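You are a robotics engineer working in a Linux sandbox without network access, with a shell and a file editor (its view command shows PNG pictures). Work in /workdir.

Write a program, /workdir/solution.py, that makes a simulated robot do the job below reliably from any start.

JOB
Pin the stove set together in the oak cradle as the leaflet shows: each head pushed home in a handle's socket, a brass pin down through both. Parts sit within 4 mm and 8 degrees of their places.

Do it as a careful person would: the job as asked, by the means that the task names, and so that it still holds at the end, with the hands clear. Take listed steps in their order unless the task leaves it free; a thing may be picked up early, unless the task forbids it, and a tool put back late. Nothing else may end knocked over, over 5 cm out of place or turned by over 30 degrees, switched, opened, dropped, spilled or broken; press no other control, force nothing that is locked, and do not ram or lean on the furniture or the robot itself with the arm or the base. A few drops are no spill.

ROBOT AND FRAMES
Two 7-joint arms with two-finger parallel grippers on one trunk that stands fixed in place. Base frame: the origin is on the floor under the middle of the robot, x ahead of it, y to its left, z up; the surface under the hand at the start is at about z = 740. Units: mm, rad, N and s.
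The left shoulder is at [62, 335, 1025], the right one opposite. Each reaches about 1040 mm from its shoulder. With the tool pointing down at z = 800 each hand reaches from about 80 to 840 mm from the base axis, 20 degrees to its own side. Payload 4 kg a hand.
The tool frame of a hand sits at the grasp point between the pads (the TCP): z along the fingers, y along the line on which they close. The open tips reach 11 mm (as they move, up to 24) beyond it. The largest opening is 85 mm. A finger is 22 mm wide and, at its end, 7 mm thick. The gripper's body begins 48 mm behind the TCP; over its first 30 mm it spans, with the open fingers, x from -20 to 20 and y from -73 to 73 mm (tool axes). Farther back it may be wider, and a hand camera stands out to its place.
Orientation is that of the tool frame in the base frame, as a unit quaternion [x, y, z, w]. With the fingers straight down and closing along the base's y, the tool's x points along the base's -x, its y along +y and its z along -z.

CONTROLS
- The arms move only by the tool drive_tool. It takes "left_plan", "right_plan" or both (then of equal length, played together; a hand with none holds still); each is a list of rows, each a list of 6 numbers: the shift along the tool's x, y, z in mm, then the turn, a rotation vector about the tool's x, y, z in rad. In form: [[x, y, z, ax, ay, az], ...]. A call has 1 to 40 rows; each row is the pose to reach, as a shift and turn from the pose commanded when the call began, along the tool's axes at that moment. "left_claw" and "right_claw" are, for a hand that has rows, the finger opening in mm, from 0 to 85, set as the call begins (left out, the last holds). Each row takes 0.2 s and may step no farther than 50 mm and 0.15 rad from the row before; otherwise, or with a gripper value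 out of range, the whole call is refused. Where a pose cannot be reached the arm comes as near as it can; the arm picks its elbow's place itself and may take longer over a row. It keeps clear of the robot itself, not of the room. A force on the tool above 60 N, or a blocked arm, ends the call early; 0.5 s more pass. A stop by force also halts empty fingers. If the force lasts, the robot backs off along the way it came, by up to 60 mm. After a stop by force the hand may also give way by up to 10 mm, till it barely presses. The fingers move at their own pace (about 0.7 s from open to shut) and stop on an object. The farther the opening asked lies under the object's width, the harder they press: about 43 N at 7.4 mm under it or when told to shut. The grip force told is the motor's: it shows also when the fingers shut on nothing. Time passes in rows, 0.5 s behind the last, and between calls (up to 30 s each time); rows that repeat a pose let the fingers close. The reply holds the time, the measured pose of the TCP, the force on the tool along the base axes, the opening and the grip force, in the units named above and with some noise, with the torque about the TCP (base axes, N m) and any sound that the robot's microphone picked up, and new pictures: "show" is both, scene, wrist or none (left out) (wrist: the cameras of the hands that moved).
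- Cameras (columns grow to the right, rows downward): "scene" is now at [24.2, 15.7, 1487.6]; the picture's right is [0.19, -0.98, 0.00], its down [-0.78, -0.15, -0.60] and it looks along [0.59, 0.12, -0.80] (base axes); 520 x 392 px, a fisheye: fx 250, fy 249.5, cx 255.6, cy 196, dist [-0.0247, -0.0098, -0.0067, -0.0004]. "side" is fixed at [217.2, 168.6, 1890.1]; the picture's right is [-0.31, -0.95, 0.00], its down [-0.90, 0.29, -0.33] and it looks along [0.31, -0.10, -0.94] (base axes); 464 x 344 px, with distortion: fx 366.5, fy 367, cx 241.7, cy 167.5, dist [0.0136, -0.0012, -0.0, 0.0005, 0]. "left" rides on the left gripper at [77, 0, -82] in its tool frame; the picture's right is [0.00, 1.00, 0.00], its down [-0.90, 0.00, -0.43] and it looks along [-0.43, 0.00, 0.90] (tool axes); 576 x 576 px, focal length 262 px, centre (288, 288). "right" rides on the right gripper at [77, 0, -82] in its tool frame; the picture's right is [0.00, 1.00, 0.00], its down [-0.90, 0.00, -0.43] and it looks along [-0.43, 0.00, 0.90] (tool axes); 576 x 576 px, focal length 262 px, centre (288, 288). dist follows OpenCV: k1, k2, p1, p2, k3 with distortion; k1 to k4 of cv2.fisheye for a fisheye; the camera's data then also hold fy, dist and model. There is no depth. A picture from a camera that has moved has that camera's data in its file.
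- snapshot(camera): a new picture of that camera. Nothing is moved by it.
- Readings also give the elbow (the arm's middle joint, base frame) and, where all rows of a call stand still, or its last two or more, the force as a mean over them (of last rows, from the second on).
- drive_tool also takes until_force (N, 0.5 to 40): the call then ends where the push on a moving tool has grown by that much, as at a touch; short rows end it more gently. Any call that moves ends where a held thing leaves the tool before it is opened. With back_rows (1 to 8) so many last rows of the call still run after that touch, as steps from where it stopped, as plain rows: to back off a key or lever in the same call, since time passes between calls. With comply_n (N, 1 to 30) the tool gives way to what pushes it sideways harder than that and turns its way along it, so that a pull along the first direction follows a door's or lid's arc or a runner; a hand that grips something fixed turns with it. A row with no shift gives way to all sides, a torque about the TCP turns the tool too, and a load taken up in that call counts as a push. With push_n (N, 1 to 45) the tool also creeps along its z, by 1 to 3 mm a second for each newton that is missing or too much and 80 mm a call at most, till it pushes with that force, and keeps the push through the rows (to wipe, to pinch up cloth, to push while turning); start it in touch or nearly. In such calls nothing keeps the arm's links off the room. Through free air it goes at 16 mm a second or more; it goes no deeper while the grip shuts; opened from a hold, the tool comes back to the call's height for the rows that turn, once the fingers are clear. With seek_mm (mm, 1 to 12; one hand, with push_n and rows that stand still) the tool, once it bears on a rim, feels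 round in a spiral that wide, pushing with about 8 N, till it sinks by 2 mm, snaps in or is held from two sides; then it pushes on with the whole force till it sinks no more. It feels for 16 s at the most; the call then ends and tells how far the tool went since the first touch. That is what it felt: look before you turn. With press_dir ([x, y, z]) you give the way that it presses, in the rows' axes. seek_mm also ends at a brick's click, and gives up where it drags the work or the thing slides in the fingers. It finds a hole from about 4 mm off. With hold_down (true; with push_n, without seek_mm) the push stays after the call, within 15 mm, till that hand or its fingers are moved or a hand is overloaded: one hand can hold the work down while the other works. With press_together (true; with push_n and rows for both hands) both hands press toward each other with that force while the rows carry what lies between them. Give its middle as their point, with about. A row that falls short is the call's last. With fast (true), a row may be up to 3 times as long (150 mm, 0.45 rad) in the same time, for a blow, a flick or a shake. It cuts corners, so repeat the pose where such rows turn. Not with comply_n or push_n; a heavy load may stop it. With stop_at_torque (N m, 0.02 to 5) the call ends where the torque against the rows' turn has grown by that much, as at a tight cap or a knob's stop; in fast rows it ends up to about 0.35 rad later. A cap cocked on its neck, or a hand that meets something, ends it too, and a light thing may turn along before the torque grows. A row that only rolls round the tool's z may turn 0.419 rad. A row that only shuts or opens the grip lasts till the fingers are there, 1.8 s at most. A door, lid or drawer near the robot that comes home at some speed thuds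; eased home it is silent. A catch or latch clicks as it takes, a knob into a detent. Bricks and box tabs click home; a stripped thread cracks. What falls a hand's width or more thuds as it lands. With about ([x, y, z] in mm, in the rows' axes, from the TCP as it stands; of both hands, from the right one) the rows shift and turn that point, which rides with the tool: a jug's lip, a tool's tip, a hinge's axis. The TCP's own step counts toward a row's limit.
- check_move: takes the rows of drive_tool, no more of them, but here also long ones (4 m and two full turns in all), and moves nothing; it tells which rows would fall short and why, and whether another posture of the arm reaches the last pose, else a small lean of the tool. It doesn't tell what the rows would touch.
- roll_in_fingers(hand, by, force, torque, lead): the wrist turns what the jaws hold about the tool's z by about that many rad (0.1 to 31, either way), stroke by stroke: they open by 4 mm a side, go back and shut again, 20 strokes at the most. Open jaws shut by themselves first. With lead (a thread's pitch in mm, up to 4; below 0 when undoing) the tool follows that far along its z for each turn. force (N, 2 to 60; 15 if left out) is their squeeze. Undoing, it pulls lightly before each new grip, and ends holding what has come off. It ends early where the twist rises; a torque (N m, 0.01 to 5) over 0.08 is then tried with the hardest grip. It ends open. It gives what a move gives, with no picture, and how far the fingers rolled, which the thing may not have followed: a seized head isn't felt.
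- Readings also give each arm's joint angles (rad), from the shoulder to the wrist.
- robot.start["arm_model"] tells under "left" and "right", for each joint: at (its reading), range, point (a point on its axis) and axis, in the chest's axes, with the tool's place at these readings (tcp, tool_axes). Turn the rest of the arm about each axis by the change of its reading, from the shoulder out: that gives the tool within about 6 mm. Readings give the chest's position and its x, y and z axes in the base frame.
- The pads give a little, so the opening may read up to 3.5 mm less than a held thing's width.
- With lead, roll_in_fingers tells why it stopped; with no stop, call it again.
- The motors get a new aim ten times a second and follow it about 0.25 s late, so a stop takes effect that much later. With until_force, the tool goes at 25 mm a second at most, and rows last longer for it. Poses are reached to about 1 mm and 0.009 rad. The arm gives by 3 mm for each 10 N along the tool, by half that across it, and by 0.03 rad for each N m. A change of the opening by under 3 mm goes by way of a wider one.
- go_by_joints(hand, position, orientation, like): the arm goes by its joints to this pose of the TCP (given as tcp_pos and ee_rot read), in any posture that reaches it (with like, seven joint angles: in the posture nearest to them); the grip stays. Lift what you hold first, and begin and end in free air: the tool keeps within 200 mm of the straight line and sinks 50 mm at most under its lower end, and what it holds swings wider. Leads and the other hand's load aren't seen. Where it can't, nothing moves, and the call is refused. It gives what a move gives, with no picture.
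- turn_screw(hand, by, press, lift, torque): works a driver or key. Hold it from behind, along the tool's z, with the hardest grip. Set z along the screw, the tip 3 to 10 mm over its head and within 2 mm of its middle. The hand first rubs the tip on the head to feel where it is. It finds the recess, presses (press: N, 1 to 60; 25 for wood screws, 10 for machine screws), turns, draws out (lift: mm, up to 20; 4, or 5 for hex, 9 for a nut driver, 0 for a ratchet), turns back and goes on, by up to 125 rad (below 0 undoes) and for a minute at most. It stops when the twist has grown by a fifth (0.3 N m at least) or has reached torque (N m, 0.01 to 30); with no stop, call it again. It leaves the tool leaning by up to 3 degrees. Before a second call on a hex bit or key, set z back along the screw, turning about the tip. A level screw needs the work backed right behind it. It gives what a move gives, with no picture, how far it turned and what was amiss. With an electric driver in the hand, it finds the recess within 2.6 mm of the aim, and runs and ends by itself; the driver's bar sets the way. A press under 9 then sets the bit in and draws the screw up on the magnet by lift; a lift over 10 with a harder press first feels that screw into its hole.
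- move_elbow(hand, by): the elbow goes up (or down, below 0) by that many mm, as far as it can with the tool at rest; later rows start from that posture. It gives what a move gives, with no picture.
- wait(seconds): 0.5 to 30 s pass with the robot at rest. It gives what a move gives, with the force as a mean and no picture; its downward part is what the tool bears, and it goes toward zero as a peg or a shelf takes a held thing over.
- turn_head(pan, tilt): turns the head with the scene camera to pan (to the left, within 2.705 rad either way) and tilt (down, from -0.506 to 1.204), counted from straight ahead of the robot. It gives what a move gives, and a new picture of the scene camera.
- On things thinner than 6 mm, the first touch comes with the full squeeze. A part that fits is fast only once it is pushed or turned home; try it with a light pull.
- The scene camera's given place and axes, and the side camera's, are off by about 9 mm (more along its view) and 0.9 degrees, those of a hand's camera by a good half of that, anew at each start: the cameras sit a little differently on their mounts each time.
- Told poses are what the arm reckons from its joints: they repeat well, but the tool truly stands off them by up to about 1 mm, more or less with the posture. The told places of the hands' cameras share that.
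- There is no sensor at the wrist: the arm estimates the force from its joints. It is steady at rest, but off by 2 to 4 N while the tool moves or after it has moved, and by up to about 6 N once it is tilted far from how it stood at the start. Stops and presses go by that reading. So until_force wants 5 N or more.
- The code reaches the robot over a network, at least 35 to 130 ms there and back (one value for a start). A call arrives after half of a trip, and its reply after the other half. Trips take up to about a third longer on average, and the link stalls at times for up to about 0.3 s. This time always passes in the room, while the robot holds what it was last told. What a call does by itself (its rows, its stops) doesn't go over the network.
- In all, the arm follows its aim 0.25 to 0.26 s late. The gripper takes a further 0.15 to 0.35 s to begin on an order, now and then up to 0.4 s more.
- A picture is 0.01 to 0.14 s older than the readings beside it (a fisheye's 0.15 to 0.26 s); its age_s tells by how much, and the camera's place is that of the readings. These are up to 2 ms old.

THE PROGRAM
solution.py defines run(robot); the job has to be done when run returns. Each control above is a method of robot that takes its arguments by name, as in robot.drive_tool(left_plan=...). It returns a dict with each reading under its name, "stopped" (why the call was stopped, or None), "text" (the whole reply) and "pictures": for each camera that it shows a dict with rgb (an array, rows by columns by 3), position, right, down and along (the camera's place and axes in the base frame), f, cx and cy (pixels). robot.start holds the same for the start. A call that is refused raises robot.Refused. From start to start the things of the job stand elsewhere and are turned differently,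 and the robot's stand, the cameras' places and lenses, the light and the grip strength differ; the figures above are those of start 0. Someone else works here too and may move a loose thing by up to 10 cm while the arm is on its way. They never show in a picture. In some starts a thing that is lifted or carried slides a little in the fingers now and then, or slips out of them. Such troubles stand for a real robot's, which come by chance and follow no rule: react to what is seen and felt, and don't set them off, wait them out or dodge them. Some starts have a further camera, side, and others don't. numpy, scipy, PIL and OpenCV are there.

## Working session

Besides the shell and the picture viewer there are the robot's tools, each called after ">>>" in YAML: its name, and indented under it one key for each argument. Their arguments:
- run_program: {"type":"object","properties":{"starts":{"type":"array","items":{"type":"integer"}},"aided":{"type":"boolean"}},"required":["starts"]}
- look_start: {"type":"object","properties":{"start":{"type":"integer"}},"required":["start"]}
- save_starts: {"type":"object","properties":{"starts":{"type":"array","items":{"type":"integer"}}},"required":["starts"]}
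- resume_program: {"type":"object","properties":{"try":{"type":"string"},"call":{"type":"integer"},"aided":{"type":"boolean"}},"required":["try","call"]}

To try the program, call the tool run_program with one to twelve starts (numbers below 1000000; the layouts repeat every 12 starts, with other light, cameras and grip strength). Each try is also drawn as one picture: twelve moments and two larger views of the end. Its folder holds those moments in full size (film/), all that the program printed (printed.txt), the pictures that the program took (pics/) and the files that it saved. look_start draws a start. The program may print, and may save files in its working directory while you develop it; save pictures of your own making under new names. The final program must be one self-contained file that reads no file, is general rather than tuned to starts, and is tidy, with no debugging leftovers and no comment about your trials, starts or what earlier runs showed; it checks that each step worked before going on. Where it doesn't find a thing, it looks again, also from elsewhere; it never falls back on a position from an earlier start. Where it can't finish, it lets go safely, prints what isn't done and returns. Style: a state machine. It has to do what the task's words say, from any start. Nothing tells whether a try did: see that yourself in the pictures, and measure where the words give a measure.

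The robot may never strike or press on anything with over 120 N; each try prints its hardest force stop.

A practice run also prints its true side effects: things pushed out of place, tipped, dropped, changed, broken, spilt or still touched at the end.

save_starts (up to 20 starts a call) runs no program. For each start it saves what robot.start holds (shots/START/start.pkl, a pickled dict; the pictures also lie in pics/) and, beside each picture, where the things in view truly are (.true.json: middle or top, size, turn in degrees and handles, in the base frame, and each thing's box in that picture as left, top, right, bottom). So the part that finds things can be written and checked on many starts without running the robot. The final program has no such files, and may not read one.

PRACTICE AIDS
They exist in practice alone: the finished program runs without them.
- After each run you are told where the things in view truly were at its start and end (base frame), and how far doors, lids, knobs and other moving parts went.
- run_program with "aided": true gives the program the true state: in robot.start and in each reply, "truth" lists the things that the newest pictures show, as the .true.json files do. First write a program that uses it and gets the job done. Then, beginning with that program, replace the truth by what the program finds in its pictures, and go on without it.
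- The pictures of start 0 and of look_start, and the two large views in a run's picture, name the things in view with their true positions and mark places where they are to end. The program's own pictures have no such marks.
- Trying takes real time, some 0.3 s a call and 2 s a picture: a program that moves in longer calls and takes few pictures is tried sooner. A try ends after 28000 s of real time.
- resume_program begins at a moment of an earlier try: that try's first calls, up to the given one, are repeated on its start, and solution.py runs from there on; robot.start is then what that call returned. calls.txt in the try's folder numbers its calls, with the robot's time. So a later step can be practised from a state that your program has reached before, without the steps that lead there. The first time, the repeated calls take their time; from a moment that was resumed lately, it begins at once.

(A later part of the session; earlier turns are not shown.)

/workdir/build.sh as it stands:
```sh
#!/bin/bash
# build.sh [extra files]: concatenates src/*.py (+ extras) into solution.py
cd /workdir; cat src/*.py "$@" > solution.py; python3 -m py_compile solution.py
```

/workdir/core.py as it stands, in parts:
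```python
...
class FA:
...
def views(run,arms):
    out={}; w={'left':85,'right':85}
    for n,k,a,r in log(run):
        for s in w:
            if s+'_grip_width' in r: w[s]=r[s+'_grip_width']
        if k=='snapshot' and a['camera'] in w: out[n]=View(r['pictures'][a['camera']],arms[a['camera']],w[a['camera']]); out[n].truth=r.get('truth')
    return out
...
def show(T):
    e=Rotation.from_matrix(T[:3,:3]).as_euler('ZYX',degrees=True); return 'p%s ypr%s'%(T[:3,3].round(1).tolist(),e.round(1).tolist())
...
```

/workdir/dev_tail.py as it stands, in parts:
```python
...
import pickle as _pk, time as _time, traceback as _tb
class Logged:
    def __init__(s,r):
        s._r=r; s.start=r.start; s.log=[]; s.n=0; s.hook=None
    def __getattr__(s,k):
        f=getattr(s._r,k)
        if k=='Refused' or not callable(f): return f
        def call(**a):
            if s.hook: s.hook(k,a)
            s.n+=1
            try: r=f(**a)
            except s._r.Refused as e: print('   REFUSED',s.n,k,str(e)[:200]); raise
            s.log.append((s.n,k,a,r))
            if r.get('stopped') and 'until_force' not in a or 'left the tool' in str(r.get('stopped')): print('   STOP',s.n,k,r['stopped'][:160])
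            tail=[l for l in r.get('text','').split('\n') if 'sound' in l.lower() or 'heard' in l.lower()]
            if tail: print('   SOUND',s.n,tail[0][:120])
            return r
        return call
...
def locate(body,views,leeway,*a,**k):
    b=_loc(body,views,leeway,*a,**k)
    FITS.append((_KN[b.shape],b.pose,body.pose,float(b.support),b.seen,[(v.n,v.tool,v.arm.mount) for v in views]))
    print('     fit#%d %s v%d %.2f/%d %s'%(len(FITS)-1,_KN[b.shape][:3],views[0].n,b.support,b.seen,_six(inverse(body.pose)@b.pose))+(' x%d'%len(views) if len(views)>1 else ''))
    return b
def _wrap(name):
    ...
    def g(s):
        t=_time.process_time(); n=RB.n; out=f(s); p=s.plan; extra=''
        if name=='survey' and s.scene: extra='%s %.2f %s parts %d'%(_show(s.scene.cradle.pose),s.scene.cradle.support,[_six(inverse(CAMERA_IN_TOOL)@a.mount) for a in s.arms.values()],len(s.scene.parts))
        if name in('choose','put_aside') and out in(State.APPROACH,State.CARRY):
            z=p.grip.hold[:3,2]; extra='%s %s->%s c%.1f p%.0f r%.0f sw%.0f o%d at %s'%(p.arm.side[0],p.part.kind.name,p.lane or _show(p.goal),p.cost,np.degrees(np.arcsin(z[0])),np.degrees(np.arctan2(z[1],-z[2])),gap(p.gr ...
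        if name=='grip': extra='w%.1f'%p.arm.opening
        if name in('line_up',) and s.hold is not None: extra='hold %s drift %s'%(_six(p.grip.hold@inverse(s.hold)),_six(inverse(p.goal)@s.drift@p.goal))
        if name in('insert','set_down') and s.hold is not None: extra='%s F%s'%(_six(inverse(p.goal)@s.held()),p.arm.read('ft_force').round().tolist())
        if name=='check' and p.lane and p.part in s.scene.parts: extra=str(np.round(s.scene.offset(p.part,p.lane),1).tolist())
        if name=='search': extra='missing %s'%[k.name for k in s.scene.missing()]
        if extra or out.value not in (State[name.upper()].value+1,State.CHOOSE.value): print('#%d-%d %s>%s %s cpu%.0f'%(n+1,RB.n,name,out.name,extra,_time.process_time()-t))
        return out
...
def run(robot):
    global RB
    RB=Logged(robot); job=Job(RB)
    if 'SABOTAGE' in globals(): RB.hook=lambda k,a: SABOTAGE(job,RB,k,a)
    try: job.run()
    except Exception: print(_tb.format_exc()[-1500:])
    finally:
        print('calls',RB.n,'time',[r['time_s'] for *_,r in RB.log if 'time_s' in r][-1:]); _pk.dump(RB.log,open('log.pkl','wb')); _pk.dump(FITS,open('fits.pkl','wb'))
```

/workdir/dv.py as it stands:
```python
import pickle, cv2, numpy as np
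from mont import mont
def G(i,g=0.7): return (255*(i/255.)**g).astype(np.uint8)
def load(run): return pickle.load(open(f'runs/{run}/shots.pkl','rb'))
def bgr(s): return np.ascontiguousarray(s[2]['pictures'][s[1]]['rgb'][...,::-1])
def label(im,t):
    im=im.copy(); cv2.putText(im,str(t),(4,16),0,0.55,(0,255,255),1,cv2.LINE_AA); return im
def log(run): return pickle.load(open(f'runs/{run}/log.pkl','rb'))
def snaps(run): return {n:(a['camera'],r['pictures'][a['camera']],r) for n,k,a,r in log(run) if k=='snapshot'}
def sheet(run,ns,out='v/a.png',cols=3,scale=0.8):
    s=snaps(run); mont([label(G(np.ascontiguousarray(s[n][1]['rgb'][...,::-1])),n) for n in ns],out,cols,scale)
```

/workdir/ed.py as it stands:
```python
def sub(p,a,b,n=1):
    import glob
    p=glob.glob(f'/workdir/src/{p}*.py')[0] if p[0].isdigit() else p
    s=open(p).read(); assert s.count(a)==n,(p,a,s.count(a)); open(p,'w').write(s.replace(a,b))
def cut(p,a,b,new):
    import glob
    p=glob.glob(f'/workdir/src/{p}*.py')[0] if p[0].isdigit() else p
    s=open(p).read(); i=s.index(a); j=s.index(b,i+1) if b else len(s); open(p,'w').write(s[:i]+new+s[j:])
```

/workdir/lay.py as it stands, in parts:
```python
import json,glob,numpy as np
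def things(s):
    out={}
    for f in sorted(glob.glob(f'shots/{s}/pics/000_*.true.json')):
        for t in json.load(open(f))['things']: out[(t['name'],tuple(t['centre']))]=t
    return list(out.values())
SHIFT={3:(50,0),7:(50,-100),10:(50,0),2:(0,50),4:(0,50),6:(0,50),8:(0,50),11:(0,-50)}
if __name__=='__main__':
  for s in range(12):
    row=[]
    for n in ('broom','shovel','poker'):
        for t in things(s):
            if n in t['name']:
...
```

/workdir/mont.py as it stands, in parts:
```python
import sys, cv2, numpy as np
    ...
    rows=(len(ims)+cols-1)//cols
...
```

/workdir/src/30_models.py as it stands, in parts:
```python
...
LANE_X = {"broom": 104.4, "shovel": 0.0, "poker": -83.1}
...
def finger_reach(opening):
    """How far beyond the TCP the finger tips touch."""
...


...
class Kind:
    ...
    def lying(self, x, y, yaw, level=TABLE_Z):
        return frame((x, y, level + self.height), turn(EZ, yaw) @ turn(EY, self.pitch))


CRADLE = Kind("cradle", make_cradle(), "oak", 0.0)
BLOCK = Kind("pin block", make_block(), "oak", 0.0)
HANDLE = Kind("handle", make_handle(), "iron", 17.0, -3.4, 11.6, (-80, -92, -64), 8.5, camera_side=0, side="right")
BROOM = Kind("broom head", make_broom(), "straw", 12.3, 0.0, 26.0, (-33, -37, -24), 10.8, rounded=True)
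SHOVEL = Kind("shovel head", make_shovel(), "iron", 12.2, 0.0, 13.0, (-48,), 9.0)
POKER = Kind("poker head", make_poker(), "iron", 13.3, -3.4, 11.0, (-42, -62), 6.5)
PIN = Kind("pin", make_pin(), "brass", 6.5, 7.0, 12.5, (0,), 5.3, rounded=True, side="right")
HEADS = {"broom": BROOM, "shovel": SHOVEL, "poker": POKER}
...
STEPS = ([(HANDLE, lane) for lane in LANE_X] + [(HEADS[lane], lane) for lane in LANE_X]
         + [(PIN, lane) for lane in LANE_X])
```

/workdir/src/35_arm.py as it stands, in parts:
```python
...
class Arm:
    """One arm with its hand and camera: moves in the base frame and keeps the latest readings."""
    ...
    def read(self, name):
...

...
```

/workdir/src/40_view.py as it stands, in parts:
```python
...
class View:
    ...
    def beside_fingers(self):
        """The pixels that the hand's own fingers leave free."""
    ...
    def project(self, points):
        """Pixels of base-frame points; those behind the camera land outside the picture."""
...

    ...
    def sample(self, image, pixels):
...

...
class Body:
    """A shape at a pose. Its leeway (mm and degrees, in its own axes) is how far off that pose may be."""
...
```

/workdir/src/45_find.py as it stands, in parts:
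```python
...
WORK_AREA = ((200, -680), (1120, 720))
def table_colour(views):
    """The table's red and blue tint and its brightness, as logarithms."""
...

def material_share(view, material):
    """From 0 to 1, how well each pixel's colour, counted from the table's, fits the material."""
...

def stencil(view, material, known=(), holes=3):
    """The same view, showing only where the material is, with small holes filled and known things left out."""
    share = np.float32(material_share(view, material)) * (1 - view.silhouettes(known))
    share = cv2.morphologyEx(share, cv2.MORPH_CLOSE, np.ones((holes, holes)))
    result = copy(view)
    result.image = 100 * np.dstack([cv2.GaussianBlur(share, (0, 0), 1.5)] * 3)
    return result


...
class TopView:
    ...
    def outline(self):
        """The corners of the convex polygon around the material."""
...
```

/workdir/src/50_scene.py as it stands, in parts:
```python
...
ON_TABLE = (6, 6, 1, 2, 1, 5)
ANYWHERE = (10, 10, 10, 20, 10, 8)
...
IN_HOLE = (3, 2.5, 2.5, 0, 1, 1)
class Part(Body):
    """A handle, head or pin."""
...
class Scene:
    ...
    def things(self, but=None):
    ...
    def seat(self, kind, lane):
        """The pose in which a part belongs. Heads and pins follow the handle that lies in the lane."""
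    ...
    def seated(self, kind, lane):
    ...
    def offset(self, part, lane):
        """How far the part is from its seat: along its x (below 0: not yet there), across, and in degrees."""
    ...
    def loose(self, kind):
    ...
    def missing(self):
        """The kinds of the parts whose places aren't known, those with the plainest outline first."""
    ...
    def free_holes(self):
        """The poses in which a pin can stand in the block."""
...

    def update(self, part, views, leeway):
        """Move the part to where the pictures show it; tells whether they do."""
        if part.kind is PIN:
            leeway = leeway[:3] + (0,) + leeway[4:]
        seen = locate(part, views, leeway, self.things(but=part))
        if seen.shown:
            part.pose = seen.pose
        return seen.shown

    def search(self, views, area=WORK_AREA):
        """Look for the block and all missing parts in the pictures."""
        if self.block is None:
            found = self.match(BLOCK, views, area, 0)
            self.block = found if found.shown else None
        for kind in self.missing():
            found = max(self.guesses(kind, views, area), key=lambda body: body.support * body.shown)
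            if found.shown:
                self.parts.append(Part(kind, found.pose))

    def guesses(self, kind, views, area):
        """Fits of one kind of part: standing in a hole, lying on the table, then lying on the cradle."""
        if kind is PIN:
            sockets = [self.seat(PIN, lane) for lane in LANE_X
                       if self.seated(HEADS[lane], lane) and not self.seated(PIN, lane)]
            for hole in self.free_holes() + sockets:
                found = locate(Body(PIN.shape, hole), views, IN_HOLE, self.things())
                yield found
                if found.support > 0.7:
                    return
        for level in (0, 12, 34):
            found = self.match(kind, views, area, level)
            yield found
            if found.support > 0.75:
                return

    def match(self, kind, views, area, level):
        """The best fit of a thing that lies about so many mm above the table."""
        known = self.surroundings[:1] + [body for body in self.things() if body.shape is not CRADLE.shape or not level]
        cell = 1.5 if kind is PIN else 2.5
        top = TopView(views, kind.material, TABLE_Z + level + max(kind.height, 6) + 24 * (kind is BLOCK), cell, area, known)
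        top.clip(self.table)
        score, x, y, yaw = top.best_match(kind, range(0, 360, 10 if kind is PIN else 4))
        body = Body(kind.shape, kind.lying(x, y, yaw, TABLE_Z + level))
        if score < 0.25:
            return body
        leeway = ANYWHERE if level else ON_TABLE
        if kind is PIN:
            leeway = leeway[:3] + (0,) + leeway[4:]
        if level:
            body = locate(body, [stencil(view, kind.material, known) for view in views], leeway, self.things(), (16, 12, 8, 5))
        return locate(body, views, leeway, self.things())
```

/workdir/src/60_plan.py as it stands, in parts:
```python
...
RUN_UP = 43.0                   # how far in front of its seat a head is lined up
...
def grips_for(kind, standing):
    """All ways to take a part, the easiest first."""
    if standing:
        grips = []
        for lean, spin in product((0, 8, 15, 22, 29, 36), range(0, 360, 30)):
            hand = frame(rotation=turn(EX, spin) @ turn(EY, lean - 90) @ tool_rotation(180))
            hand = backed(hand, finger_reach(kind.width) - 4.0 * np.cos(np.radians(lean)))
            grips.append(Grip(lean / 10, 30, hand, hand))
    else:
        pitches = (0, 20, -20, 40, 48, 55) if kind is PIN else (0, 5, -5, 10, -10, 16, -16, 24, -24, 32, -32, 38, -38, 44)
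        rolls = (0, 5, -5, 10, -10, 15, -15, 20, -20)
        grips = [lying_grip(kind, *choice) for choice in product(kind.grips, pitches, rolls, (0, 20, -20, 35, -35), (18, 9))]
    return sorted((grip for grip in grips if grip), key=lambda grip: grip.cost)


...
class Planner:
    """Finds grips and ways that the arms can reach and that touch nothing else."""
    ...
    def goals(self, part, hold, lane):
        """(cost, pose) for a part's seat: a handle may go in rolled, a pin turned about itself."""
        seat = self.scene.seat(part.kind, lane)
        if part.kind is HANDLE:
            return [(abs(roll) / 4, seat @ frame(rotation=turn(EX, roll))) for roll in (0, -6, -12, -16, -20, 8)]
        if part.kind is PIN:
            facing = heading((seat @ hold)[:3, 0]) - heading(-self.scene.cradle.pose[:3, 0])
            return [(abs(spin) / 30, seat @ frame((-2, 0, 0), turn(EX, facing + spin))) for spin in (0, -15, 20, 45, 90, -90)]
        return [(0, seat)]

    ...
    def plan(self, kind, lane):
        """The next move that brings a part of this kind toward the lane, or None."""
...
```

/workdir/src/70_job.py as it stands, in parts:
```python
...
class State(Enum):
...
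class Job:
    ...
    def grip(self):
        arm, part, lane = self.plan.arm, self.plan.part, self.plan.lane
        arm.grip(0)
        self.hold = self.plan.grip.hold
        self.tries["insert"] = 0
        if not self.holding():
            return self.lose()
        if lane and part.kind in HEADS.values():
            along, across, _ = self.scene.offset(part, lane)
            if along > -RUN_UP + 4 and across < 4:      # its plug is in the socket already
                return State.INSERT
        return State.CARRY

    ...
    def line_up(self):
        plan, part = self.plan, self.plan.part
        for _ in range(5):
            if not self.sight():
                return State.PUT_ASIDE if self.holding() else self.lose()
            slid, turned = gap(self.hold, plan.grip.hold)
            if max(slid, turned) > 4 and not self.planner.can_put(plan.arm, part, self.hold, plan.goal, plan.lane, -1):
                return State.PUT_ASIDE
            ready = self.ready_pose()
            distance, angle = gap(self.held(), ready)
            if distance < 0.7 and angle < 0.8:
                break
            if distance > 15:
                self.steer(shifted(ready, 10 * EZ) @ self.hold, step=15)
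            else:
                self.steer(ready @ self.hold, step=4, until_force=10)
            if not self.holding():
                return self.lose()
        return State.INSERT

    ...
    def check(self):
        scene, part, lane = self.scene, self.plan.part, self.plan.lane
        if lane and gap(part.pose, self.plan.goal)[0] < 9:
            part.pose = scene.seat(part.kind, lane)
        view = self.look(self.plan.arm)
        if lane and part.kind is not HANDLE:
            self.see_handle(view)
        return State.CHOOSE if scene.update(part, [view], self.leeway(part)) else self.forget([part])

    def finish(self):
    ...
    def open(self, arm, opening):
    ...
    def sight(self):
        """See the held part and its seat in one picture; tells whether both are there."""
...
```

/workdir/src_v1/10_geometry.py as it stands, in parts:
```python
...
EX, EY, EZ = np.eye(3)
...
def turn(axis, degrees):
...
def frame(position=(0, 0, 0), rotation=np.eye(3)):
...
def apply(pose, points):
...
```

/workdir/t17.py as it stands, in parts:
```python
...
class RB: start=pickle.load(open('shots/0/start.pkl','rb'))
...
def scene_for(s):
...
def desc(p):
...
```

```bash
cd /workdir && cat > t23.py <<'E'
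from core import *
import sys
run=sys.argv[1]; F=pickle.load(open(f'runs/{run}/fits.pkl','rb')); A={'left':FA('left'),'right':FA('right')}; V=views(run,A)
for a in A.values(): a.table_colour=table_colour([v for n,v in V.items() if v.arm is a and n<20])
K={k.name:k for k in (CRADLE,BLOCK,HANDLE,BROOM,SHOVEL,POKER,PIN)}
out={}
for i,(name,pose,start,sup,seen,vs) in enumerate(F):
    if sup<0.5: continue
    k=K[name]; b=Body(k.shape,pose); tot=[]
    for n,tool,mount in vs:
        v=V[n]; v.tool=tool; v.arm.mount=mount; v.free=v.beside_fingers()
        pts=b.outline(v)[0]
        if k is PIN and pose[2,0]<-0.8: pts=pts[pts[:,0]<6.4]
        if not len(pts): continue
        px=v.project(apply(pose,pts*(1,.5,.5)))
        tot+=list(v.sample(np.float32(material_share(v,k.material)),px[None])[0])
    out.setdefault(name,[]).append('%d:%.2f/%.2f'%(i,sup,np.mean(tot)))
for k,v in out.items(): print(k,' '.join(v))
E
python3 t23.py 011_start0
```

```text
pin block 0:0.96/0.76
broom head 1:0.85/0.89 36:0.88/0.79 37:0.88/0.43 38:0.85/0.08 40:0.87/0.10 42:0.84/0.11 44:0.88/0.08 46:0.87/0.06 49:0.81/0.52
shovel head 2:0.85/0.90 50:0.88/0.81 51:0.84/0.73 52:0.91/0.55 54:0.97/0.52 56:0.92/0.53 58:0.93/0.56 60:0.93/0.58 63:0.87/0.70
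handle 3:0.97/0.89 4:0.95/0.77 5:0.96/0.80 10:0.89/0.88 11:0.82/0.88 12:0.82/0.68 13:0.80/0.68 14:0.80/0.70 15:0.90/0.79 16:0.89/0.88 17:0.86/0.89 18:0.80/0.66 19:0.80/0.65 20:0.81/0.64 21:0.80/0.62 22:0.83/0.63 23:0.84/0.80 24:0.86/0.87 25:0.81/0.84 26:0.84/0.84 27:0.89/0.87 28:0.81/0.85 29:0.81/0.85 30:0.77/0.61 31:0.77/0.60 32:0.76/0.58 33:0.77/0.62 34:0.77/0.59 35:0.84/0.76 39:0.86/0.97 41:0.84/0.82 43:0.77/0.82 45:0.81/0.84 47:0.78/0.86 48:0.94/0.91 53:0.88/0.97 55:0.87/0.96 57:0.73/0.93 59:0.76/0.97 61:0.83/0.97 62:0.83/0.97 67:0.85/0.94 69:0.83/0.85 71:0.79/0.85 72:0.88/0.89 77:0.91/0.53 79:0.87/0.54 81:0.77/0.56 82:0.87/0.46 87:0.88/0.54 89:0.88/0.64 91:0.89/0.63 92:0.90/0.41
poker head 6:0.88/0.82 64:0.89/0.88 65:0.85/0.88 66:0.91/0.66 68:0.92/0.60 70:0.92/0.63 73:0.91/0.86
pin 7:0.95/0.58 8:0.97/0.65 9:0.95/0.90 74:0.96/1.00 75:0.96/1.00 76:0.97/0.97 78:0.99/0.95 80:0.97/0.92 83:0.89/1.00 84:0.96/1.00 85:0.94/1.00 86:0.97/1.00 88:0.95/1.00 90:0.97/1.00 93:0.95/1.00 94:0.93/1.00 95:0.92/1.00 99:0.53/0.00 100:0.93/0.78 104:0.73/0.00 105:0.55/0.00 106:0.57/0.00 109:0.52/0.00 110:0.93/0.83 114:0.76/0.00 115:0.53/0.00 116:0.57/0.00 119:0.50/0.00 120:0.93/0.80 124:0.76/0.00 125:0.55/0.00 126:0.55/0.00 129:0.51/0.00 130:0.94/0.82 134:0.76/0.00 135:0.60/0.00 136:0.52/0.00 140:0.62/0.00 141:0.91/0.82 145:0.85/0.00
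```

```bash
cd /workdir && cat > p1.py <<'E'
from ed import *
# colour check
sub('45','''def stencil(''','''def has_colour(body, views, material):
    """Whether the pictures show the material where the body is."""
    shares = []
    for view in views:
        points = body.outline(view)[0]
        points = points[points[:, 0] < 7] * (1, 0.5, 0.5)      # the far end may be hidden in a hole
        if len(points):
            share = np.float32(material_share(view, material))
            shares.extend(view.sample(share, view.project(apply(body.pose, points))[None])[0])
    return sum(shares) > 0.3 * len(shares)


def stencil(''')
cut('50','    def update(self','    def search(self','''    def update(self, part, views, leeway):
        """Move the part to where the pictures show it; tells whether they do."""
        seen = locate(part, views, part.kind.restrict(leeway), self.things(but=part))
        shown = seen.shown and (part.kind is not PIN or has_colour(seen, views, PIN.material))
        if shown:
            part.pose = seen.pose
        return shown

''')
cut('50','    def search(self','    def match(self','''    def search(self, views, area=WORK_AREA):
        """Look for the block and all missing parts in the pictures."""
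        if self.block is None:
            found = self.match(BLOCK, views, area, 0)
            self.block = found if found.shown else None
        for kind in self.missing():
            fits = []
            for found in self.guesses(kind, views, area):
                if found.shown and has_colour(found, views, kind.material):
                    fits.append(found)
                    if found.support > 0.75:
                        break
            if fits:
                self.parts.append(Part(kind, max(fits, key=lambda found: found.support).pose))

    def guesses(self, kind, views, area):
        """Fits of one kind of part: standing in a hole, lying on the table, then lying on the cradle."""
        if kind is PIN:
            sockets = [self.seat(PIN, lane) for lane in LANE_X
                       if self.seated(HEADS[lane], lane) and not self.seated(PIN, lane)]
            for hole in self.free_holes() + sockets:
                yield locate(Body(PIN.shape, hole), views, IN_HOLE, self.things())
        for level in (0, 12, 34):
            yield self.match(kind, views, area, level)

''')
sub('50','''        leeway = ANYWHERE if level else ON_TABLE
        if kind is PIN:
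            leeway = leeway[:3] + (0,) + leeway[4:]
''','''        leeway = kind.restrict(ANYWHERE if level else ON_TABLE)
''')
sub('30','''turn(EY, self.pitch))

''','''turn(EY, self.pitch))

    def restrict(self, leeway):
        """The leeway for a fit, less the turn of a pin about itself, which doesn't show."""
        return leeway[:3] + (0,) + leeway[4:] if self is PIN else leeway

''')
sub('60','''            return [(abs(spin) / 30, seat @ frame((-2, 0, 0), turn(EX, facing + spin))) for spin in (0, -15, 20, 45, 90, -90)]''',
'''            tips = apply(hold, [(x, 0, finger_reach(PIN.width)) for x in (-11, 11)])
            drop = max(2, tips[:, 0].max() - 4.5)      # the rest of the way it falls by itself
            return [(abs(spin) / 30, seat @ frame((-drop, 0, 0), turn(EX, facing + spin)))
                    for spin in (0, -15, 20, 45, -45, 70, -70, 90, -90)]''')
sub('60','(0, 20, -20, 40, 48, 55) if kind is PIN','(0, 20, -20, 48, 55, 60) if kind is PIN')
sub('70','''        if lane and part.kind in HEADS.values():
            along, across, _ = self.scene.offset(part, lane)
            if along > -RUN_UP + 4 and across < 4:      # its plug is in the socket already
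                return State.INSERT''','''        if lane and part.kind is not HANDLE:
            along, across, angle = self.scene.offset(part, lane)
            if along > -RUN_UP + 8 and across < 4 and angle < 10:      # it is on its way in already
                return State.INSERT''')
sub('70','for _ in range(5):\n            if not self.sight()','for _ in range(4):\n            if not self.sight()')
sub('70','distance < 0.7 and angle < 0.8','distance < 0.8 and angle < 1')
# logger to file
s=open('dev_tail.py').read()
s=s.replace("class Logged:","_LOG=open('dev.txt','w'); _print=print\ndef print(*a): _print(*a,file=_LOG,flush=True)\nclass Logged:",1)
s=s.replace("    except Exception: print(_tb.format_exc()[-1500:])","    except Exception: print(_tb.format_exc()[-2500:]); _print('CRASH',_tb.format_exc()[-200:])")
s=s.replace("        if extra or out.value not in (State[name.upper()].value+1,State.CHOOSE.value):","        if extra or out is State.SEARCH or out.value not in (State[name.upper()].value+1,State.CHOOSE.value):")
s+="        _print(open('dev.txt').read().split('\\n')[-3][:100],'calls',RB.n)\n"
open('dev_tail.py','w').write(s)
E
python3 p1.py && cat > t24.py <<'E'
from t17 import *
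arms=[Arm(RB,'left'),Arm(RB,'right')]
sc=scene_for(0); P=Planner(sc,arms)
for kind,lane in STEPS[:-1]:
    q=sc.loose(kind)[0]; q.pose=sc.seat(kind,lane); q.lane=lane
pin=sc.loose(PIN)[0]
for x,y,yaw in [(509,-151,23),(509,-151,200),(509,-151,100),(600,-200,-90),(700,-170,180),(480,50,0),(800,-200,90)]:
    pin.pose=PIN.lying(x,y,yaw); r=[]
    for k in range(3):
        t=time.time(); p=P.plan(PIN,'poker')
        r.append((desc(p) if p else 'NONE')+' %.1fs'%(time.time()-t))
        if not p or p.lane: break
        pin.pose=p.goal
    print(x,y,yaw,' | '.join(r))
E
python3 t24.py
```

```text
509 -151 23 l c10.3 x2 p48 r0 sw0 o30 t41/42 s116/326 0.9s
509 -151 200 l*STAGE(460,-130,-90) c0.0 x0 p0 r0 sw0 o30 t7/7 s90/93 1.1s | r c4.8 x2 p48 r0 sw0 o30 t41/42 s161/236 0.5s
509 -151 100 r c4.8 x2 p48 r0 sw0 o30 t41/42 s248/236 0.3s
600 -200 -90 r c4.8 x2 p48 r0 sw0 o30 t41/42 s96/236 0.4s
700 -170 180 r*STAGE(660,-230,-90) c0.0 x0 p0 r5 sw0 o30 t9/9 s104/159 0.8s | r c4.8 x2 p48 r0 sw0 o30 t41/42 s59/236 0.4s
480 50 0 r c4.8 x2 p48 r0 sw0 o30 t41/42 s301/236 0.4s
800 -200 90 r*STAGE(760,-230,45) c0.0 x0 p0 r-10 sw35 o49 t8/12 s27/26 0.3s | r c4.8 x2 p48 r0 sw0 o30 t41/42 s181/236 0.2s
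```

```bash
cd /workdir && ./build.sh dev_tail.py
```

```text
(no output)
```

>>> run_program:
  starts: [0,1,2,3]

```text
start 0: the program ran to its end; ended at 534 s after 249 calls; force stops 0; side effects: none; picture: runs/012_start0/film.png
truly, at the start (base frame, mm): socket handle middle [696.0, -196.0, 751.0], turned 2.0 degrees; poker head middle [433.0, 380.0, 749.0], turned -72.0 degrees; brass pin middle [512.0, -226.0, 770.0], turned -90.0 degrees; socket handle middle [677.0, -272.0, 751.0], turned -6.0 degrees; shovel head middle [629.0, 377.0, 752.0], turned -86.0 degrees; brass pin middle [512.0, -269.0, 771.0], turned -90.0 degrees; socket handle middle [604.0, -382.0, 751.0], turned -5.0 degrees; stove broom head middle [802.0, 537.0, 752.0], turned -87.0 degrees; brass pin middle [513.0, -314.0, 771.0], turned -90.0 degrees
truly, at the end (base frame, mm): socket handle middle [555.0, -6.0, 786.0], turned -90.0 degrees; poker head middle [567.0, 164.0, 785.0], turned -90.0 degrees; socket handle middle [638.0, -6.0, 786.0], turned -90.0 degrees; shovel head middle [639.0, 162.0, 785.0], turned -90.0 degrees; socket handle middle [743.0, -6.0, 786.0], turned -90.0 degrees; stove broom head middle [744.0, 164.0, 785.0], turned -91.0 degrees
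The stove set is pinned together. calls 249

start 1: the program ran to its end; ended at 839 s after 408 calls; force stops 0; side effects: none; picture: runs/012_start1/film.png
truly, at the start (base frame, mm): socket handle middle [674.0, -198.0, 751.0], turned -3.0 degrees; poker head middle [522.0, 345.0, 749.0], turned -86.0 degrees; brass pin middle [512.0, -226.0, 770.0], turned -90.0 degrees; socket handle middle [663.0, -262.0, 751.0], turned 0.0 degrees; shovel head middle [626.0, 387.0, 752.0], turned -93.0 degrees; brass pin middle [512.0, -269.0, 771.0], turned -90.0 degrees; socket handle middle [777.0, -344.0, 751.0], turned -10.0 degrees; stove broom head middle [881.0, 406.0, 752.0], turned 137.0 degrees; brass pin middle [513.0, -314.0, 771.0], turned -90.0 degrees
truly, at the end (base frame, mm): socket handle middle [638.0, -6.0, 786.0], turned -90.0 degrees; poker head middle [567.0, 164.0, 785.0], turned -90.0 degrees; brass pin middle [638.0, 88.0, 788.0], turned -120.0 degrees; socket handle middle [742.0, -6.0, 786.0], turned -90.0 degrees; shovel head middle [639.0, 162.0, 785.0], turned -90.0 degrees; brass pin middle [555.0, 88.0, 788.0], turned 152.0 degrees; socket handle middle [555.0, -6.0, 786.0], turned -90.0 degrees; stove broom head middle [742.0, 165.0, 785.0], turned -90.0 degrees; brass pin middle [743.0, 89.0, 788.0], turned -62.0 degrees
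The stove set is pinned together. calls 408

start 2: the program ran to its end; ended at 463 s after 233 calls; force stops 0; side effects: none; picture: runs/012_start2/film.png
truly, at the start (base frame, mm): socket handle middle [656.0, -124.0, 751.0], turned 5.0 degrees; poker head middle [471.0, 400.0, 749.0], turned -106.0 degrees; brass pin middle [512.0, -176.0, 770.0], turned -90.0 degrees; socket handle middle [742.0, -235.0, 751.0], turned 1.0 degrees; shovel head middle [644.0, 421.0, 752.0], turned -69.0 degrees; brass pin middle [512.0, -219.0, 771.0], turned -90.0 degrees; socket handle middle [648.0, -346.0, 751.0], turned -1.0 degrees; stove broom head middle [803.0, 520.0, 752.0], turned -87.0 degrees; brass pin middle [513.0, -264.0, 771.0], turned -90.0 degrees
truly, at the end (base frame, mm): socket handle middle [742.0, 44.0, 786.0], turned -90.0 degrees; poker head middle [567.0, 214.0, 785.0], turned -90.0 degrees; socket handle middle [555.0, 44.0, 786.0], turned -90.0 degrees; shovel head middle [638.0, 211.0, 785.0], turned -90.0 degrees; socket handle middle [638.0, 44.0, 786.0], turned -90.0 degrees; stove broom head middle [743.0, 213.0, 785.0], turned -91.0 degrees
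The stove set is pinned together. calls 233

start 3: the program ran to its end; ended at 520 s after 263 calls; force stops 0; side effects: none; picture: runs/012_start3/film.png
truly, at the start (base frame, mm): socket handle middle [698.0, -159.0, 751.0], turned 2.0 degrees; poker head middle [673.0, 318.0, 749.0], turned -120.0 degrees; brass pin middle [562.0, -226.0, 770.0], turned -90.0 degrees; socket handle middle [752.0, -240.0, 751.0], turned 5.0 degrees; shovel head middle [446.0, 220.0, 752.0], turned 55.0 degrees; brass pin middle [562.0, -270.0, 771.0], turned -90.0 degrees; socket handle middle [717.0, -364.0, 751.0], turned 5.0 degrees; stove broom head middle [856.0, 516.0, 752.0], turned -10.0 degrees; brass pin middle [563.0, -314.0, 771.0], turned -90.0 degrees
truly, at the end (base frame, mm): socket handle middle [792.0, -6.0, 786.0], turned -90.0 degrees; poker head middle [617.0, 164.0, 785.0], turned -90.0 degrees; socket handle middle [605.0, -6.0, 786.0], turned -90.0 degrees; shovel head middle [688.0, 161.0, 785.0], turned -90.0 degrees; socket handle middle [688.0, -6.0, 786.0], turned -90.0 degrees; stove broom head middle [794.0, 164.0, 785.0], turned -91.0 degrees
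The stove set is pinned together. calls 263
```

View /workdir/runs/012_start0/film.png

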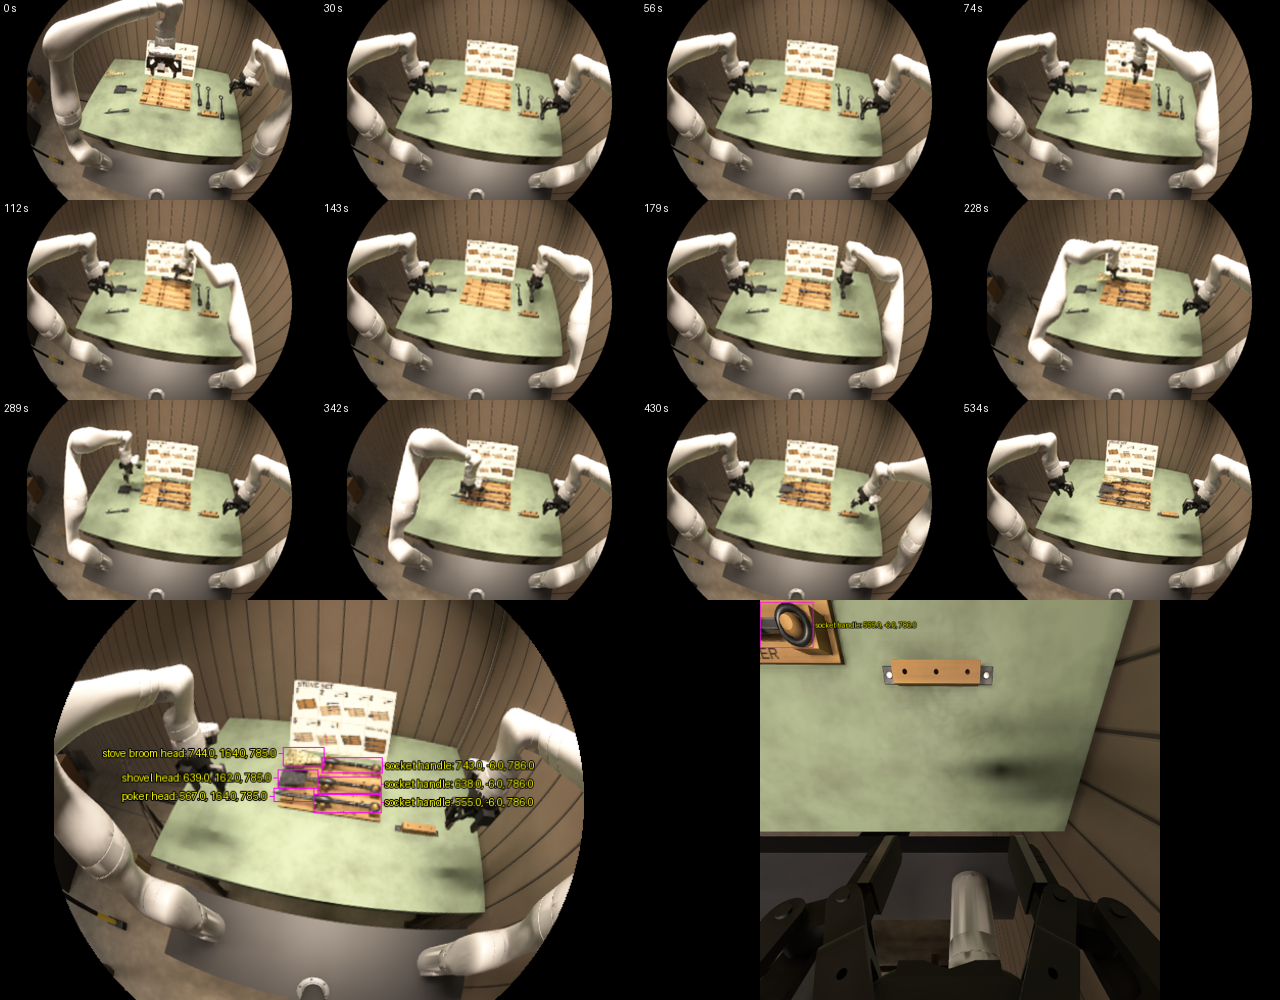

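```bash
cd /workdir && grep -v 'fit#' runs/012_start1/dev.txt | cut -c1-170
```

```text
#1-25 survey>CHOOSE [638.6, 88.3, 739.9][0.0, -0.0, -0.0] 0.86 ['[-1.8,2.7,2.7,-0.1,-0.0,-0.4]', '[-2.5,3.9,4.1,-0.4,-0.3,-0.0]'] parts 9 cpu5
#26-25 choose>APPROACH r handle->broom c3.2 p0 r0 sw0 o30 at [569.0, -263.0, 758.0][-179.7, -3.1, -0.2] cpu9
#34-34 grip>CARRY w12.1 cpu0
#37-44 line_up>INSERT hold [0.4,-0.4,-0.8,-0.5,0.1,0.1] drift [-0.9,-0.6,0.0,-0.0,0.1,0.1] cpu1
#45-45 insert>RELEASE [0.2,0.5,3.6,-0.2,-0.0,0.2] F[-0.0, 2.0, -0.0] cpu0
#49-49 check>CHOOSE [0.2, 0.1, 0.6] cpu0
handle sits in the broom lane
#50-49 choose>APPROACH r handle->shovel c0.0 p0 r0 sw0 o30 at [579.8, -193.3, 757.7][176.6, -3.2, -0.3] cpu2
#58-58 grip>CARRY w12.1 cpu0
#61-65 line_up>INSERT hold [1.5,-0.2,0.4,1.0,-0.3,0.1] drift [-1.3,-0.1,-0.3,0.0,-0.1,0.0] cpu1
#66-66 insert>RELEASE [-0.1,0.1,1.2,0.1,0.2,-0.1] F[0.0, 2.0, -2.0] cpu0
#70-70 check>CHOOSE [0.7, 0.6, 2.7] cpu0
handle sits in the shovel lane
#71-70 choose>APPROACH r handle->poker c0.5 p-5 r0 sw0 o30 at [684.3, -328.3, 757.5][170.3, -3.2, -0.0] cpu1
#79-79 grip>CARRY w12.1 cpu0
the handle isn't in the fingers
#80-83 carry>SEARCH  cpu0
#84-90 search>CHOOSE missing [] cpu2
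#91-90 choose>APPROACH r handle->poker c0.5 p-5 r0 sw0 o30 at [687.0, -311.3, 755.2][162.2, -3.9, -1.1] cpu1
#99-99 grip>CARRY w12.1 cpu0
#102-108 line_up>INSERT hold [1.4,-0.6,6.6,0.6,-2.3,0.0] drift [-1.7,0.2,-0.4,-0.0,-0.0,0.0] cpu1
#109-109 insert>RELEASE [0.2,-0.5,5.2,-0.1,-0.4,0.0] F[-3.0, 1.0, -0.0] cpu0
#113-113 check>CHOOSE [0.2, 0.3, 1.4] cpu1
handle sits in the poker lane
#114-113 choose>APPROACH l broom head->[760.0, 520.0, 752.3][90.0, 0.0, 0.0] c0.0 p-16 r-10 sw0 o44 at [826.8, 456.4, 752.8][137.6, -1.6, 0.2] cpu3
#124-124 grip>CARRY w27.3 cpu0
#125-126 carry>SET_DOWN  cpu0
#127-129 set_down>RELEASE [0.1,-0.3,0.7,-0.4,0.1,-0.1] F[1.0, -0.0, 1.0] cpu0
#134-133 choose>APPROACH l broom head->broom c1.0 p5 r0 sw0 o44 at [760.5, 519.8, 752.9][89.9, -0.2, -0.5] cpu0
#142-142 grip>CARRY w26.8 cpu0
#146-152 line_up>INSERT hold [-2.1,0.3,2.1,1.5,-2.1,0.8] drift [-0.7,0.4,-1.1,-0.2,0.0,-0.0] cpu1
#153-155 insert>LINE_UP [-28.0,-1.5,0.4,0.0,-0.2,-0.9] F[2.0, 0.0, -2.0] cpu0
#156-160 line_up>INSERT hold [-2.4,0.6,1.5,1.4,-1.5,1.1] drift [-0.5,0.5,-1.1,-0.2,0.0,-0.0] cpu1
#161-163 insert>LINE_UP [-27.0,-1.1,-0.7,0.0,-0.1,-0.5] F[6.0, -1.0, -0.0] cpu0
#164-170 line_up>INSERT hold [-2.6,1.1,1.6,1.1,-1.3,1.3] drift [-0.6,0.5,-1.1,-0.2,0.0,-0.0] cpu2
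#171-173 insert>LINE_UP [-24.8,-1.5,4.1,0.3,-0.2,-1.0] F[3.0, -0.0, -2.0] cpu0
#174-174 line_up>PUT_ASIDE hold [-6.6,1.3,2.1,1.5,-1.0,1.2] drift [-0.5,0.5,-1.1,-0.2,0.0,-0.1] cpu1
#175-174 put_aside>CARRY l broom head->[410.0, 120.0, 752.3][-90.0, 0.0, 0.0] c0.0 p4 r-2 sw2 o44 at [741.3, 116.2, 791.5][-91.1, 0.0, 0.7] cpu2
#175-176 carry>SET_DOWN  cpu0
#177-179 set_down>RELEASE [0.3,0.2,1.9,0.3,0.2,-0.0] F[-0.0, 1.0, 3.0] cpu0
#184-183 choose>APPROACH l broom head->broom c1.0 p5 r0 sw0 o44 at [410.1, 116.7, 753.7][-90.2, -1.0, -0.3] cpu1
#190-190 grip>CARRY w26.0 cpu0
#193-193 line_up>PUT_ASIDE hold [0.2,0.1,-0.7,1.2,0.3,-0.1] drift [-0.6,0.4,-0.4,0.0,0.1,0.0] cpu0
#194-193 put_aside>CARRY l broom head->[410.0, 120.0, 752.3][-90.0, 0.0, 0.0] c0.0 p5 r-1 sw1 o44 at [742.9, 130.2, 837.0][-90.5, 1.4, 1.9] cpu2
#194-195 carry>SET_DOWN  cpu0
#196-198 set_down>RELEASE [0.1,-0.5,0.8,0.1,0.0,-0.0] F[1.0, 0.0, 1.0] cpu0
#203-202 choose>SEARCH  cpu0
#203-211 search>CHOOSE missing [] cpu2
#212-211 choose>APPROACH l handle->broom c7.6 p-10 r0 sw0 o30 at [686.0, 79.1, 769.4][107.9, 5.7, 2.4] cpu2
#220-220 grip>CARRY w12.1 cpu0
#223-227 line_up>INSERT hold [0.6,-0.3,1.6,0.2,-0.5,-0.0] drift [0.1,-0.7,-0.3,-0.1,0.0,0.0] cpu1
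#228-228 insert>RELEASE [0.8,-1.0,3.0,0.3,0.2,-0.3] F[-1.0, 2.0, -1.0] cpu0
#232-232 check>CHOOSE [0.3, 0.1, 1.0] cpu0
handle sits in the broom lane
#233-232 choose>APPROACH l broom head->broom c0.7 p5 r0 sw0 o44 at [410.4, 120.1, 752.9][-89.9, -0.9, 0.0] cpu1
#241-241 grip>CARRY w26.0 cpu0
the broom head isn't in the fingers
#242-245 carry>SEARCH  cpu0
#246-252 search>CHOOSE missing [] cpu2
#253-252 choose>APPROACH l broom head->broom c0.7 p5 r0 sw0 o44 at [411.6, 78.7, 752.1][-89.5, -0.9, 0.1] cpu1
#261-261 grip>CARRY w26.0 cpu0
#264-268 line_up>INSERT hold [-0.4,-0.2,0.9,0.5,-0.7,-0.5] drift [-0.6,0.7,-1.2,-0.2,0.0,-0.0] cpu1
#269-269 insert>RELEASE [-0.7,0.2,-0.5,0.1,2.0,0.2] F[-1.0, 10.0, 3.0] cpu0
#273-273 check>CHOOSE [0.0, 1.7, 1.1] cpu0
broom head sits in the broom lane
#274-273 choose>APPROACH l shovel head->shovel c0.0 p0 r0 sw0 o31 at [623.2, 310.9, 753.0][-93.4, -0.1, -0.2] cpu0
#282-282 grip>CARRY w14.1 cpu0
#285-289 line_up>INSERT hold [0.1,0.5,1.6,0.9,-0.1,-0.1] drift [-0.5,0.0,-0.8,-0.1,-0.0,-0.0] cpu1
#290-290 insert>RELEASE [1.5,0.1,0.1,0.4,1.4,-0.2] F[-0.0, 7.0, -2.0] cpu0
#294-294 check>CHOOSE [0.9, 1.1, 0.6] cpu0
shovel head sits in the shovel lane
#295-294 choose>APPROACH l poker head->poker c0.5 p-5 r0 sw0 o29 at [516.4, 265.6, 754.0][-85.8, -3.6, 0.1] cpu1
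#303-303 grip>CARRY w12.1 cpu0
#306-310 line_up>INSERT hold [-0.2,0.1,0.3,2.9,0.1,0.0] drift [-0.6,0.4,-0.7,-0.1,0.0,-0.0] cpu1
#311-311 insert>RELEASE [2.1,-0.9,0.6,0.2,1.5,-0.1] F[-2.0, 8.0, -0.0] cpu0
#315-315 check>CHOOSE [1.2, 1.1, 0.4] cpu0
poker head sits in the poker lane
#316-315 choose>APPROACH r pin->broom c2.2 p68 r-60 sw0 o30 at [514.0, -314.8, 790.6][179.5, 88.9, 89.6] cpu4
#326-326 grip>CARRY w12.8 cpu0
#329-335 line_up>INSERT hold [1.2,0.6,0.1,0.0,0.0,0.6] drift [0.3,-0.2,-0.6,0.0,-0.0,0.0] cpu1
#336-336 insert>RELEASE [3.2,-0.5,-0.4,0.4,-0.1,-0.3] F[-0.0, 1.0, 6.0] cpu0
#340-340 check>CHOOSE [-0.3, 0.7, 0.1] cpu0
pin sits in the broom lane
#341-340 choose>APPROACH r pin->shovel c0.8 p82 r-120 sw0 o30 at [513.4, -269.6, 790.5][-175.6, 88.9, 94.5] cpu6
#349-349 grip>CARRY w13.2 cpu0
   STOP 350 drive_tool stopped in row 9 (right hand): the held thing left the tool; the commanded pose is now the measured one
the pin isn't in the fingers
#350-353 carry>SEARCH  cpu0
#354-360 search>CHOOSE missing [] cpu3
#361-360 choose>APPROACH r pin->shovel c0.8 p82 r-120 sw0 o30 at [513.0, -226.6, 790.5][177.6, 88.9, 87.7] cpu4
#369-369 grip>CARRY w12.8 cpu0
#373-377 line_up>INSERT hold [-1.0,0.6,-0.7,0.0,-0.1,-0.6] drift [0.3,0.0,-0.4,0.0,-0.0,-0.0] cpu1
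#378-378 insert>RELEASE [1.7,-0.0,0.3,-0.3,-0.1,0.1] F[-1.0, 0.0, 5.0] cpu0
#382-382 check>CHOOSE [-0.0, 0.3, 0.1] cpu0
pin sits in the shovel lane
#383-382 choose>APPROACH l pin->poker c10.3 p48 r0 sw0 o30 at [579.3, -337.0, 747.5][-42.6, 6.8, -0.3] cpu1
#391-391 grip>CARRY w12.8 cpu0
#394-401 line_up>INSERT hold [-2.2,1.3,-0.8,-0.0,-2.3,0.2] drift [0.5,-0.5,-1.4,0.0,-0.3,-0.0] cpu1
#402-402 insert>RELEASE [2.2,-0.1,0.6,-0.2,0.2,0.2] F[-1.0, 2.0, 5.0] cpu0
#406-406 check>CHOOSE [0.5, 0.7, 0.3] cpu1
pin sits in the poker lane
#407-406 choose>FINISH  cpu0
The stove set is pinned together.
calls 408 time [839.1]
```

```bash
cd /workdir && sed -n '/#142-142/,/#175-174/p' runs/012_start1/dev.txt | cut -c1-120; cat > lg.py <<'E'
import sys,pickle,numpy as np
from dv import *
run=sys.argv[1]; a,b=int(sys.argv[2]),int(sys.argv[3])
for n,k,ar,r in log(run):
    if a<=n<=b and k!='snapshot':
        s=ar.get('hand') or ('left' if 'left_plan' in ar else 'right')
        print(n,k[:5],s[0],len(ar.get(s+'_plan',[])),{x:ar[x] for x in ar if 'plan' not in x and x not in('hand','like','position','orientation')},r[s+'_tcp_pos'],'F',r[s+'_ft_force'],'w',r[s+'_grip_width'],(r['stopped'] or '')[:70])
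E
python3 lg.py 012_start1 143 176
```

```text
#142-142 grip>CARRY w26.8 cpu0
     fit#39 bro v146 0.84/96 [2.6,0.7,1.5,0.7,-0.4,0.3]
     fit#40 han v146 0.84/80 [-0.4,-0.1,0.1,0.3,0.0,-0.0]
     fit#41 bro v148 0.88/96 [-0.1,-0.2,0.1,0.3,0.2,0.1]
     fit#42 han v148 0.84/64 [-0.4,-0.2,0.6,0.3,-0.0,0.0]
     fit#43 bro v150 0.88/86 [-4.4,0.2,1.3,0.2,-2.1,0.4]
     fit#44 han v150 0.84/58 [-0.5,-0.2,0.8,0.2,0.0,0.0]
     fit#45 bro v152 0.91/79 [-0.2,-0.3,-0.7,0.2,0.3,0.0]
     fit#46 han v152 0.81/64 [-0.6,-0.2,0.4,0.2,0.0,0.1]
#146-152 line_up>INSERT hold [-2.1,0.3,2.1,1.5,-2.1,0.8] drift [-0.7,0.4,-1.1,-0.2,0.0,-0.0] cpu1
#153-155 insert>LINE_UP [-28.0,-1.5,0.4,0.0,-0.2,-0.9] F[2.0, 0.0, -2.0] cpu0
     fit#47 bro v156 0.89/36 [0.1,0.3,0.9,0.2,0.2,0.0]
     fit#48 han v156 0.86/70 [-1.1,0.9,0.2,0.1,0.0,0.1]
     fit#49 bro v158 0.90/87 [-0.3,0.2,-1.4,-0.1,0.2,0.3]
     fit#50 han v158 0.86/65 [-1.0,0.5,0.9,-0.2,0.0,-0.1]
     fit#51 bro v160 0.85/80 [-0.2,-0.3,-0.1,-0.1,0.3,0.1]
     fit#52 han v160 0.82/62 [-0.8,0.5,1.0,-0.1,0.0,-0.1]
#156-160 line_up>INSERT hold [-2.4,0.6,1.5,1.4,-1.5,1.1] drift [-0.5,0.5,-1.1,-0.2,0.0,-0.0] cpu1
#161-163 insert>LINE_UP [-27.0,-1.1,-0.7,0.0,-0.1,-0.5] F[6.0, -1.0, -0.0] cpu0
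     fit#53 bro v164 0.94/33 [0.5,0.3,1.2,-0.7,-0.2,0.0]
     fit#54 han v164 0.86/72 [-0.9,0.7,1.0,0.0,0.0,-0.0]
     fit#55 bro v166 0.85/85 [-0.1,0.7,-0.3,0.0,0.3,-0.1]
     fit#56 han v166 0.78/64 [-1.0,1.0,0.3,-0.0,0.0,0.1]
     fit#57 bro v168 0.80/85 [-0.1,-0.5,-0.4,0.1,0.3,-0.1]
     fit#58 han v168 0.79/62 [-0.9,0.7,1.0,-0.0,0.0,-0.1]
     fit#59 bro v170 0.85/82 [-0.4,0.1,-0.4,0.2,-0.2,0.3]
     fit#60 han v170 0.85/62 [-0.8,0.7,0.9,-0.1,0.0,-0.0]
#164-170 line_up>INSERT hold [-2.6,1.1,1.6,1.1,-1.3,1.3] drift [-0.6,0.5,-1.1,-0.2,0.0,-0.0] cpu2
#171-173 insert>LINE_UP [-24.8,-1.5,4.1,0.3,-0.2,-1.0] F[3.0, -0.0, -2.0] cpu0
     fit#61 bro v174 0.84/43 [-4.0,0.4,0.6,0.4,0.3,-0.1]
     fit#62 han v174 0.67/70 [0.0,0.6,0.1,-0.2,0.0,-0.4]
#174-174 line_up>PUT_ASIDE hold [-6.6,1.3,2.1,1.5,-1.0,1.2] drift [-0.5,0.5,-1.1,-0.2,0.0,-0.1] cpu1
#175-174 put_aside>CARRY l broom head->[410.0, 120.0, 752.3][-90.0, 0.0, 0.0] c0.0 p4 r-2 sw2 o44 at [741.3, 116.2, 791.
143 drive l 9 {} [760.4, 484.4, 850.2] F [0.1, 0.8, -1.5] w 26.8 
144 drive l 29 {} [737.0, 190.5, 851.1] F [0.3, 0.2, 0.5] w 26.8 
145 drive l 4 {} [742.1, 165.7, 850.2] F [1.1, 0.5, -0.6] w 26.8 
147 drive l 6 {} [743.4, 166.6, 810.1] F [0.5, 1.0, -0.6] w 26.8 
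149 drive l 6 {'until_force': 10} [742.4, 167.7, 800.3] F [0.7, -0.1, -0.3] w 25.5 
151 drive l 3 {'until_force': 10} [743.0, 161.3, 800.9] F [0.0, 0.8, -0.1] w 25.5 
153 drive l 20 {'until_force': 14} [743.6, 120.0, 800.1] F [-2.1, 9.4, 1.6] w 25.5 
154 drive l 6 {'until_force': 26} [743.5, 120.0, 800.0] F [-2.4, 16.6, 0.2] w 25.5 
155 drive l 9 {} [742.0, 146.8, 799.8] F [1.5, 0.1, -1.6] w 25.5 
157 drive l 3 {} [741.5, 160.9, 807.7] F [1.3, 0.1, -1.2] w 25.5 
159 drive l 3 {'until_force': 10} [742.0, 160.9, 800.4] F [1.1, 1.1, -0.5] w 25.5 
161 drive l 20 {'until_force': 14} [743.6, 120.0, 799.8] F [-0.9, 9.7, 1.9] w 25.5 
162 drive l 6 {'until_force': 26} [743.7, 120.1, 799.8] F [-2.9, 17.2, 1.3] w 25.5 
163 drive l 9 {} [741.4, 145.5, 799.7] F [5.6, -0.9, -0.5] w 25.5 
165 drive l 3 {} [740.3, 162.6, 811.0] F [0.1, -0.2, 0.9] w 25.5 
167 drive l 6 {'until_force': 10} [741.1, 161.6, 801.0] F [0.0, 0.7, -0.1] w 25.5 
169 drive l 2 {'until_force': 10} [741.9, 160.8, 802.6] F [0.7, 1.0, 0.1] w 25.5 
171 drive l 20 {'until_force': 14} [742.7, 120.5, 801.4] F [-1.6, 10.3, 0.3] w 25.5 
172 drive l 6 {'until_force': 26} [742.5, 120.3, 801.4] F [-2.4, 18.7, -1.2] w 25.5 
173 drive l 9 {} [740.5, 143.1, 804.3] F [3.3, -0.4, -2.3] w 25.5 
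175 drive l 7 {} [739.6, 144.3, 849.8] F [0.9, 1.2, -1.3] w 25.5 
176 drive l 15 {} [409.7, 148.9, 848.8] F [1.0, 0.6, 0.5] w 25.5 
```

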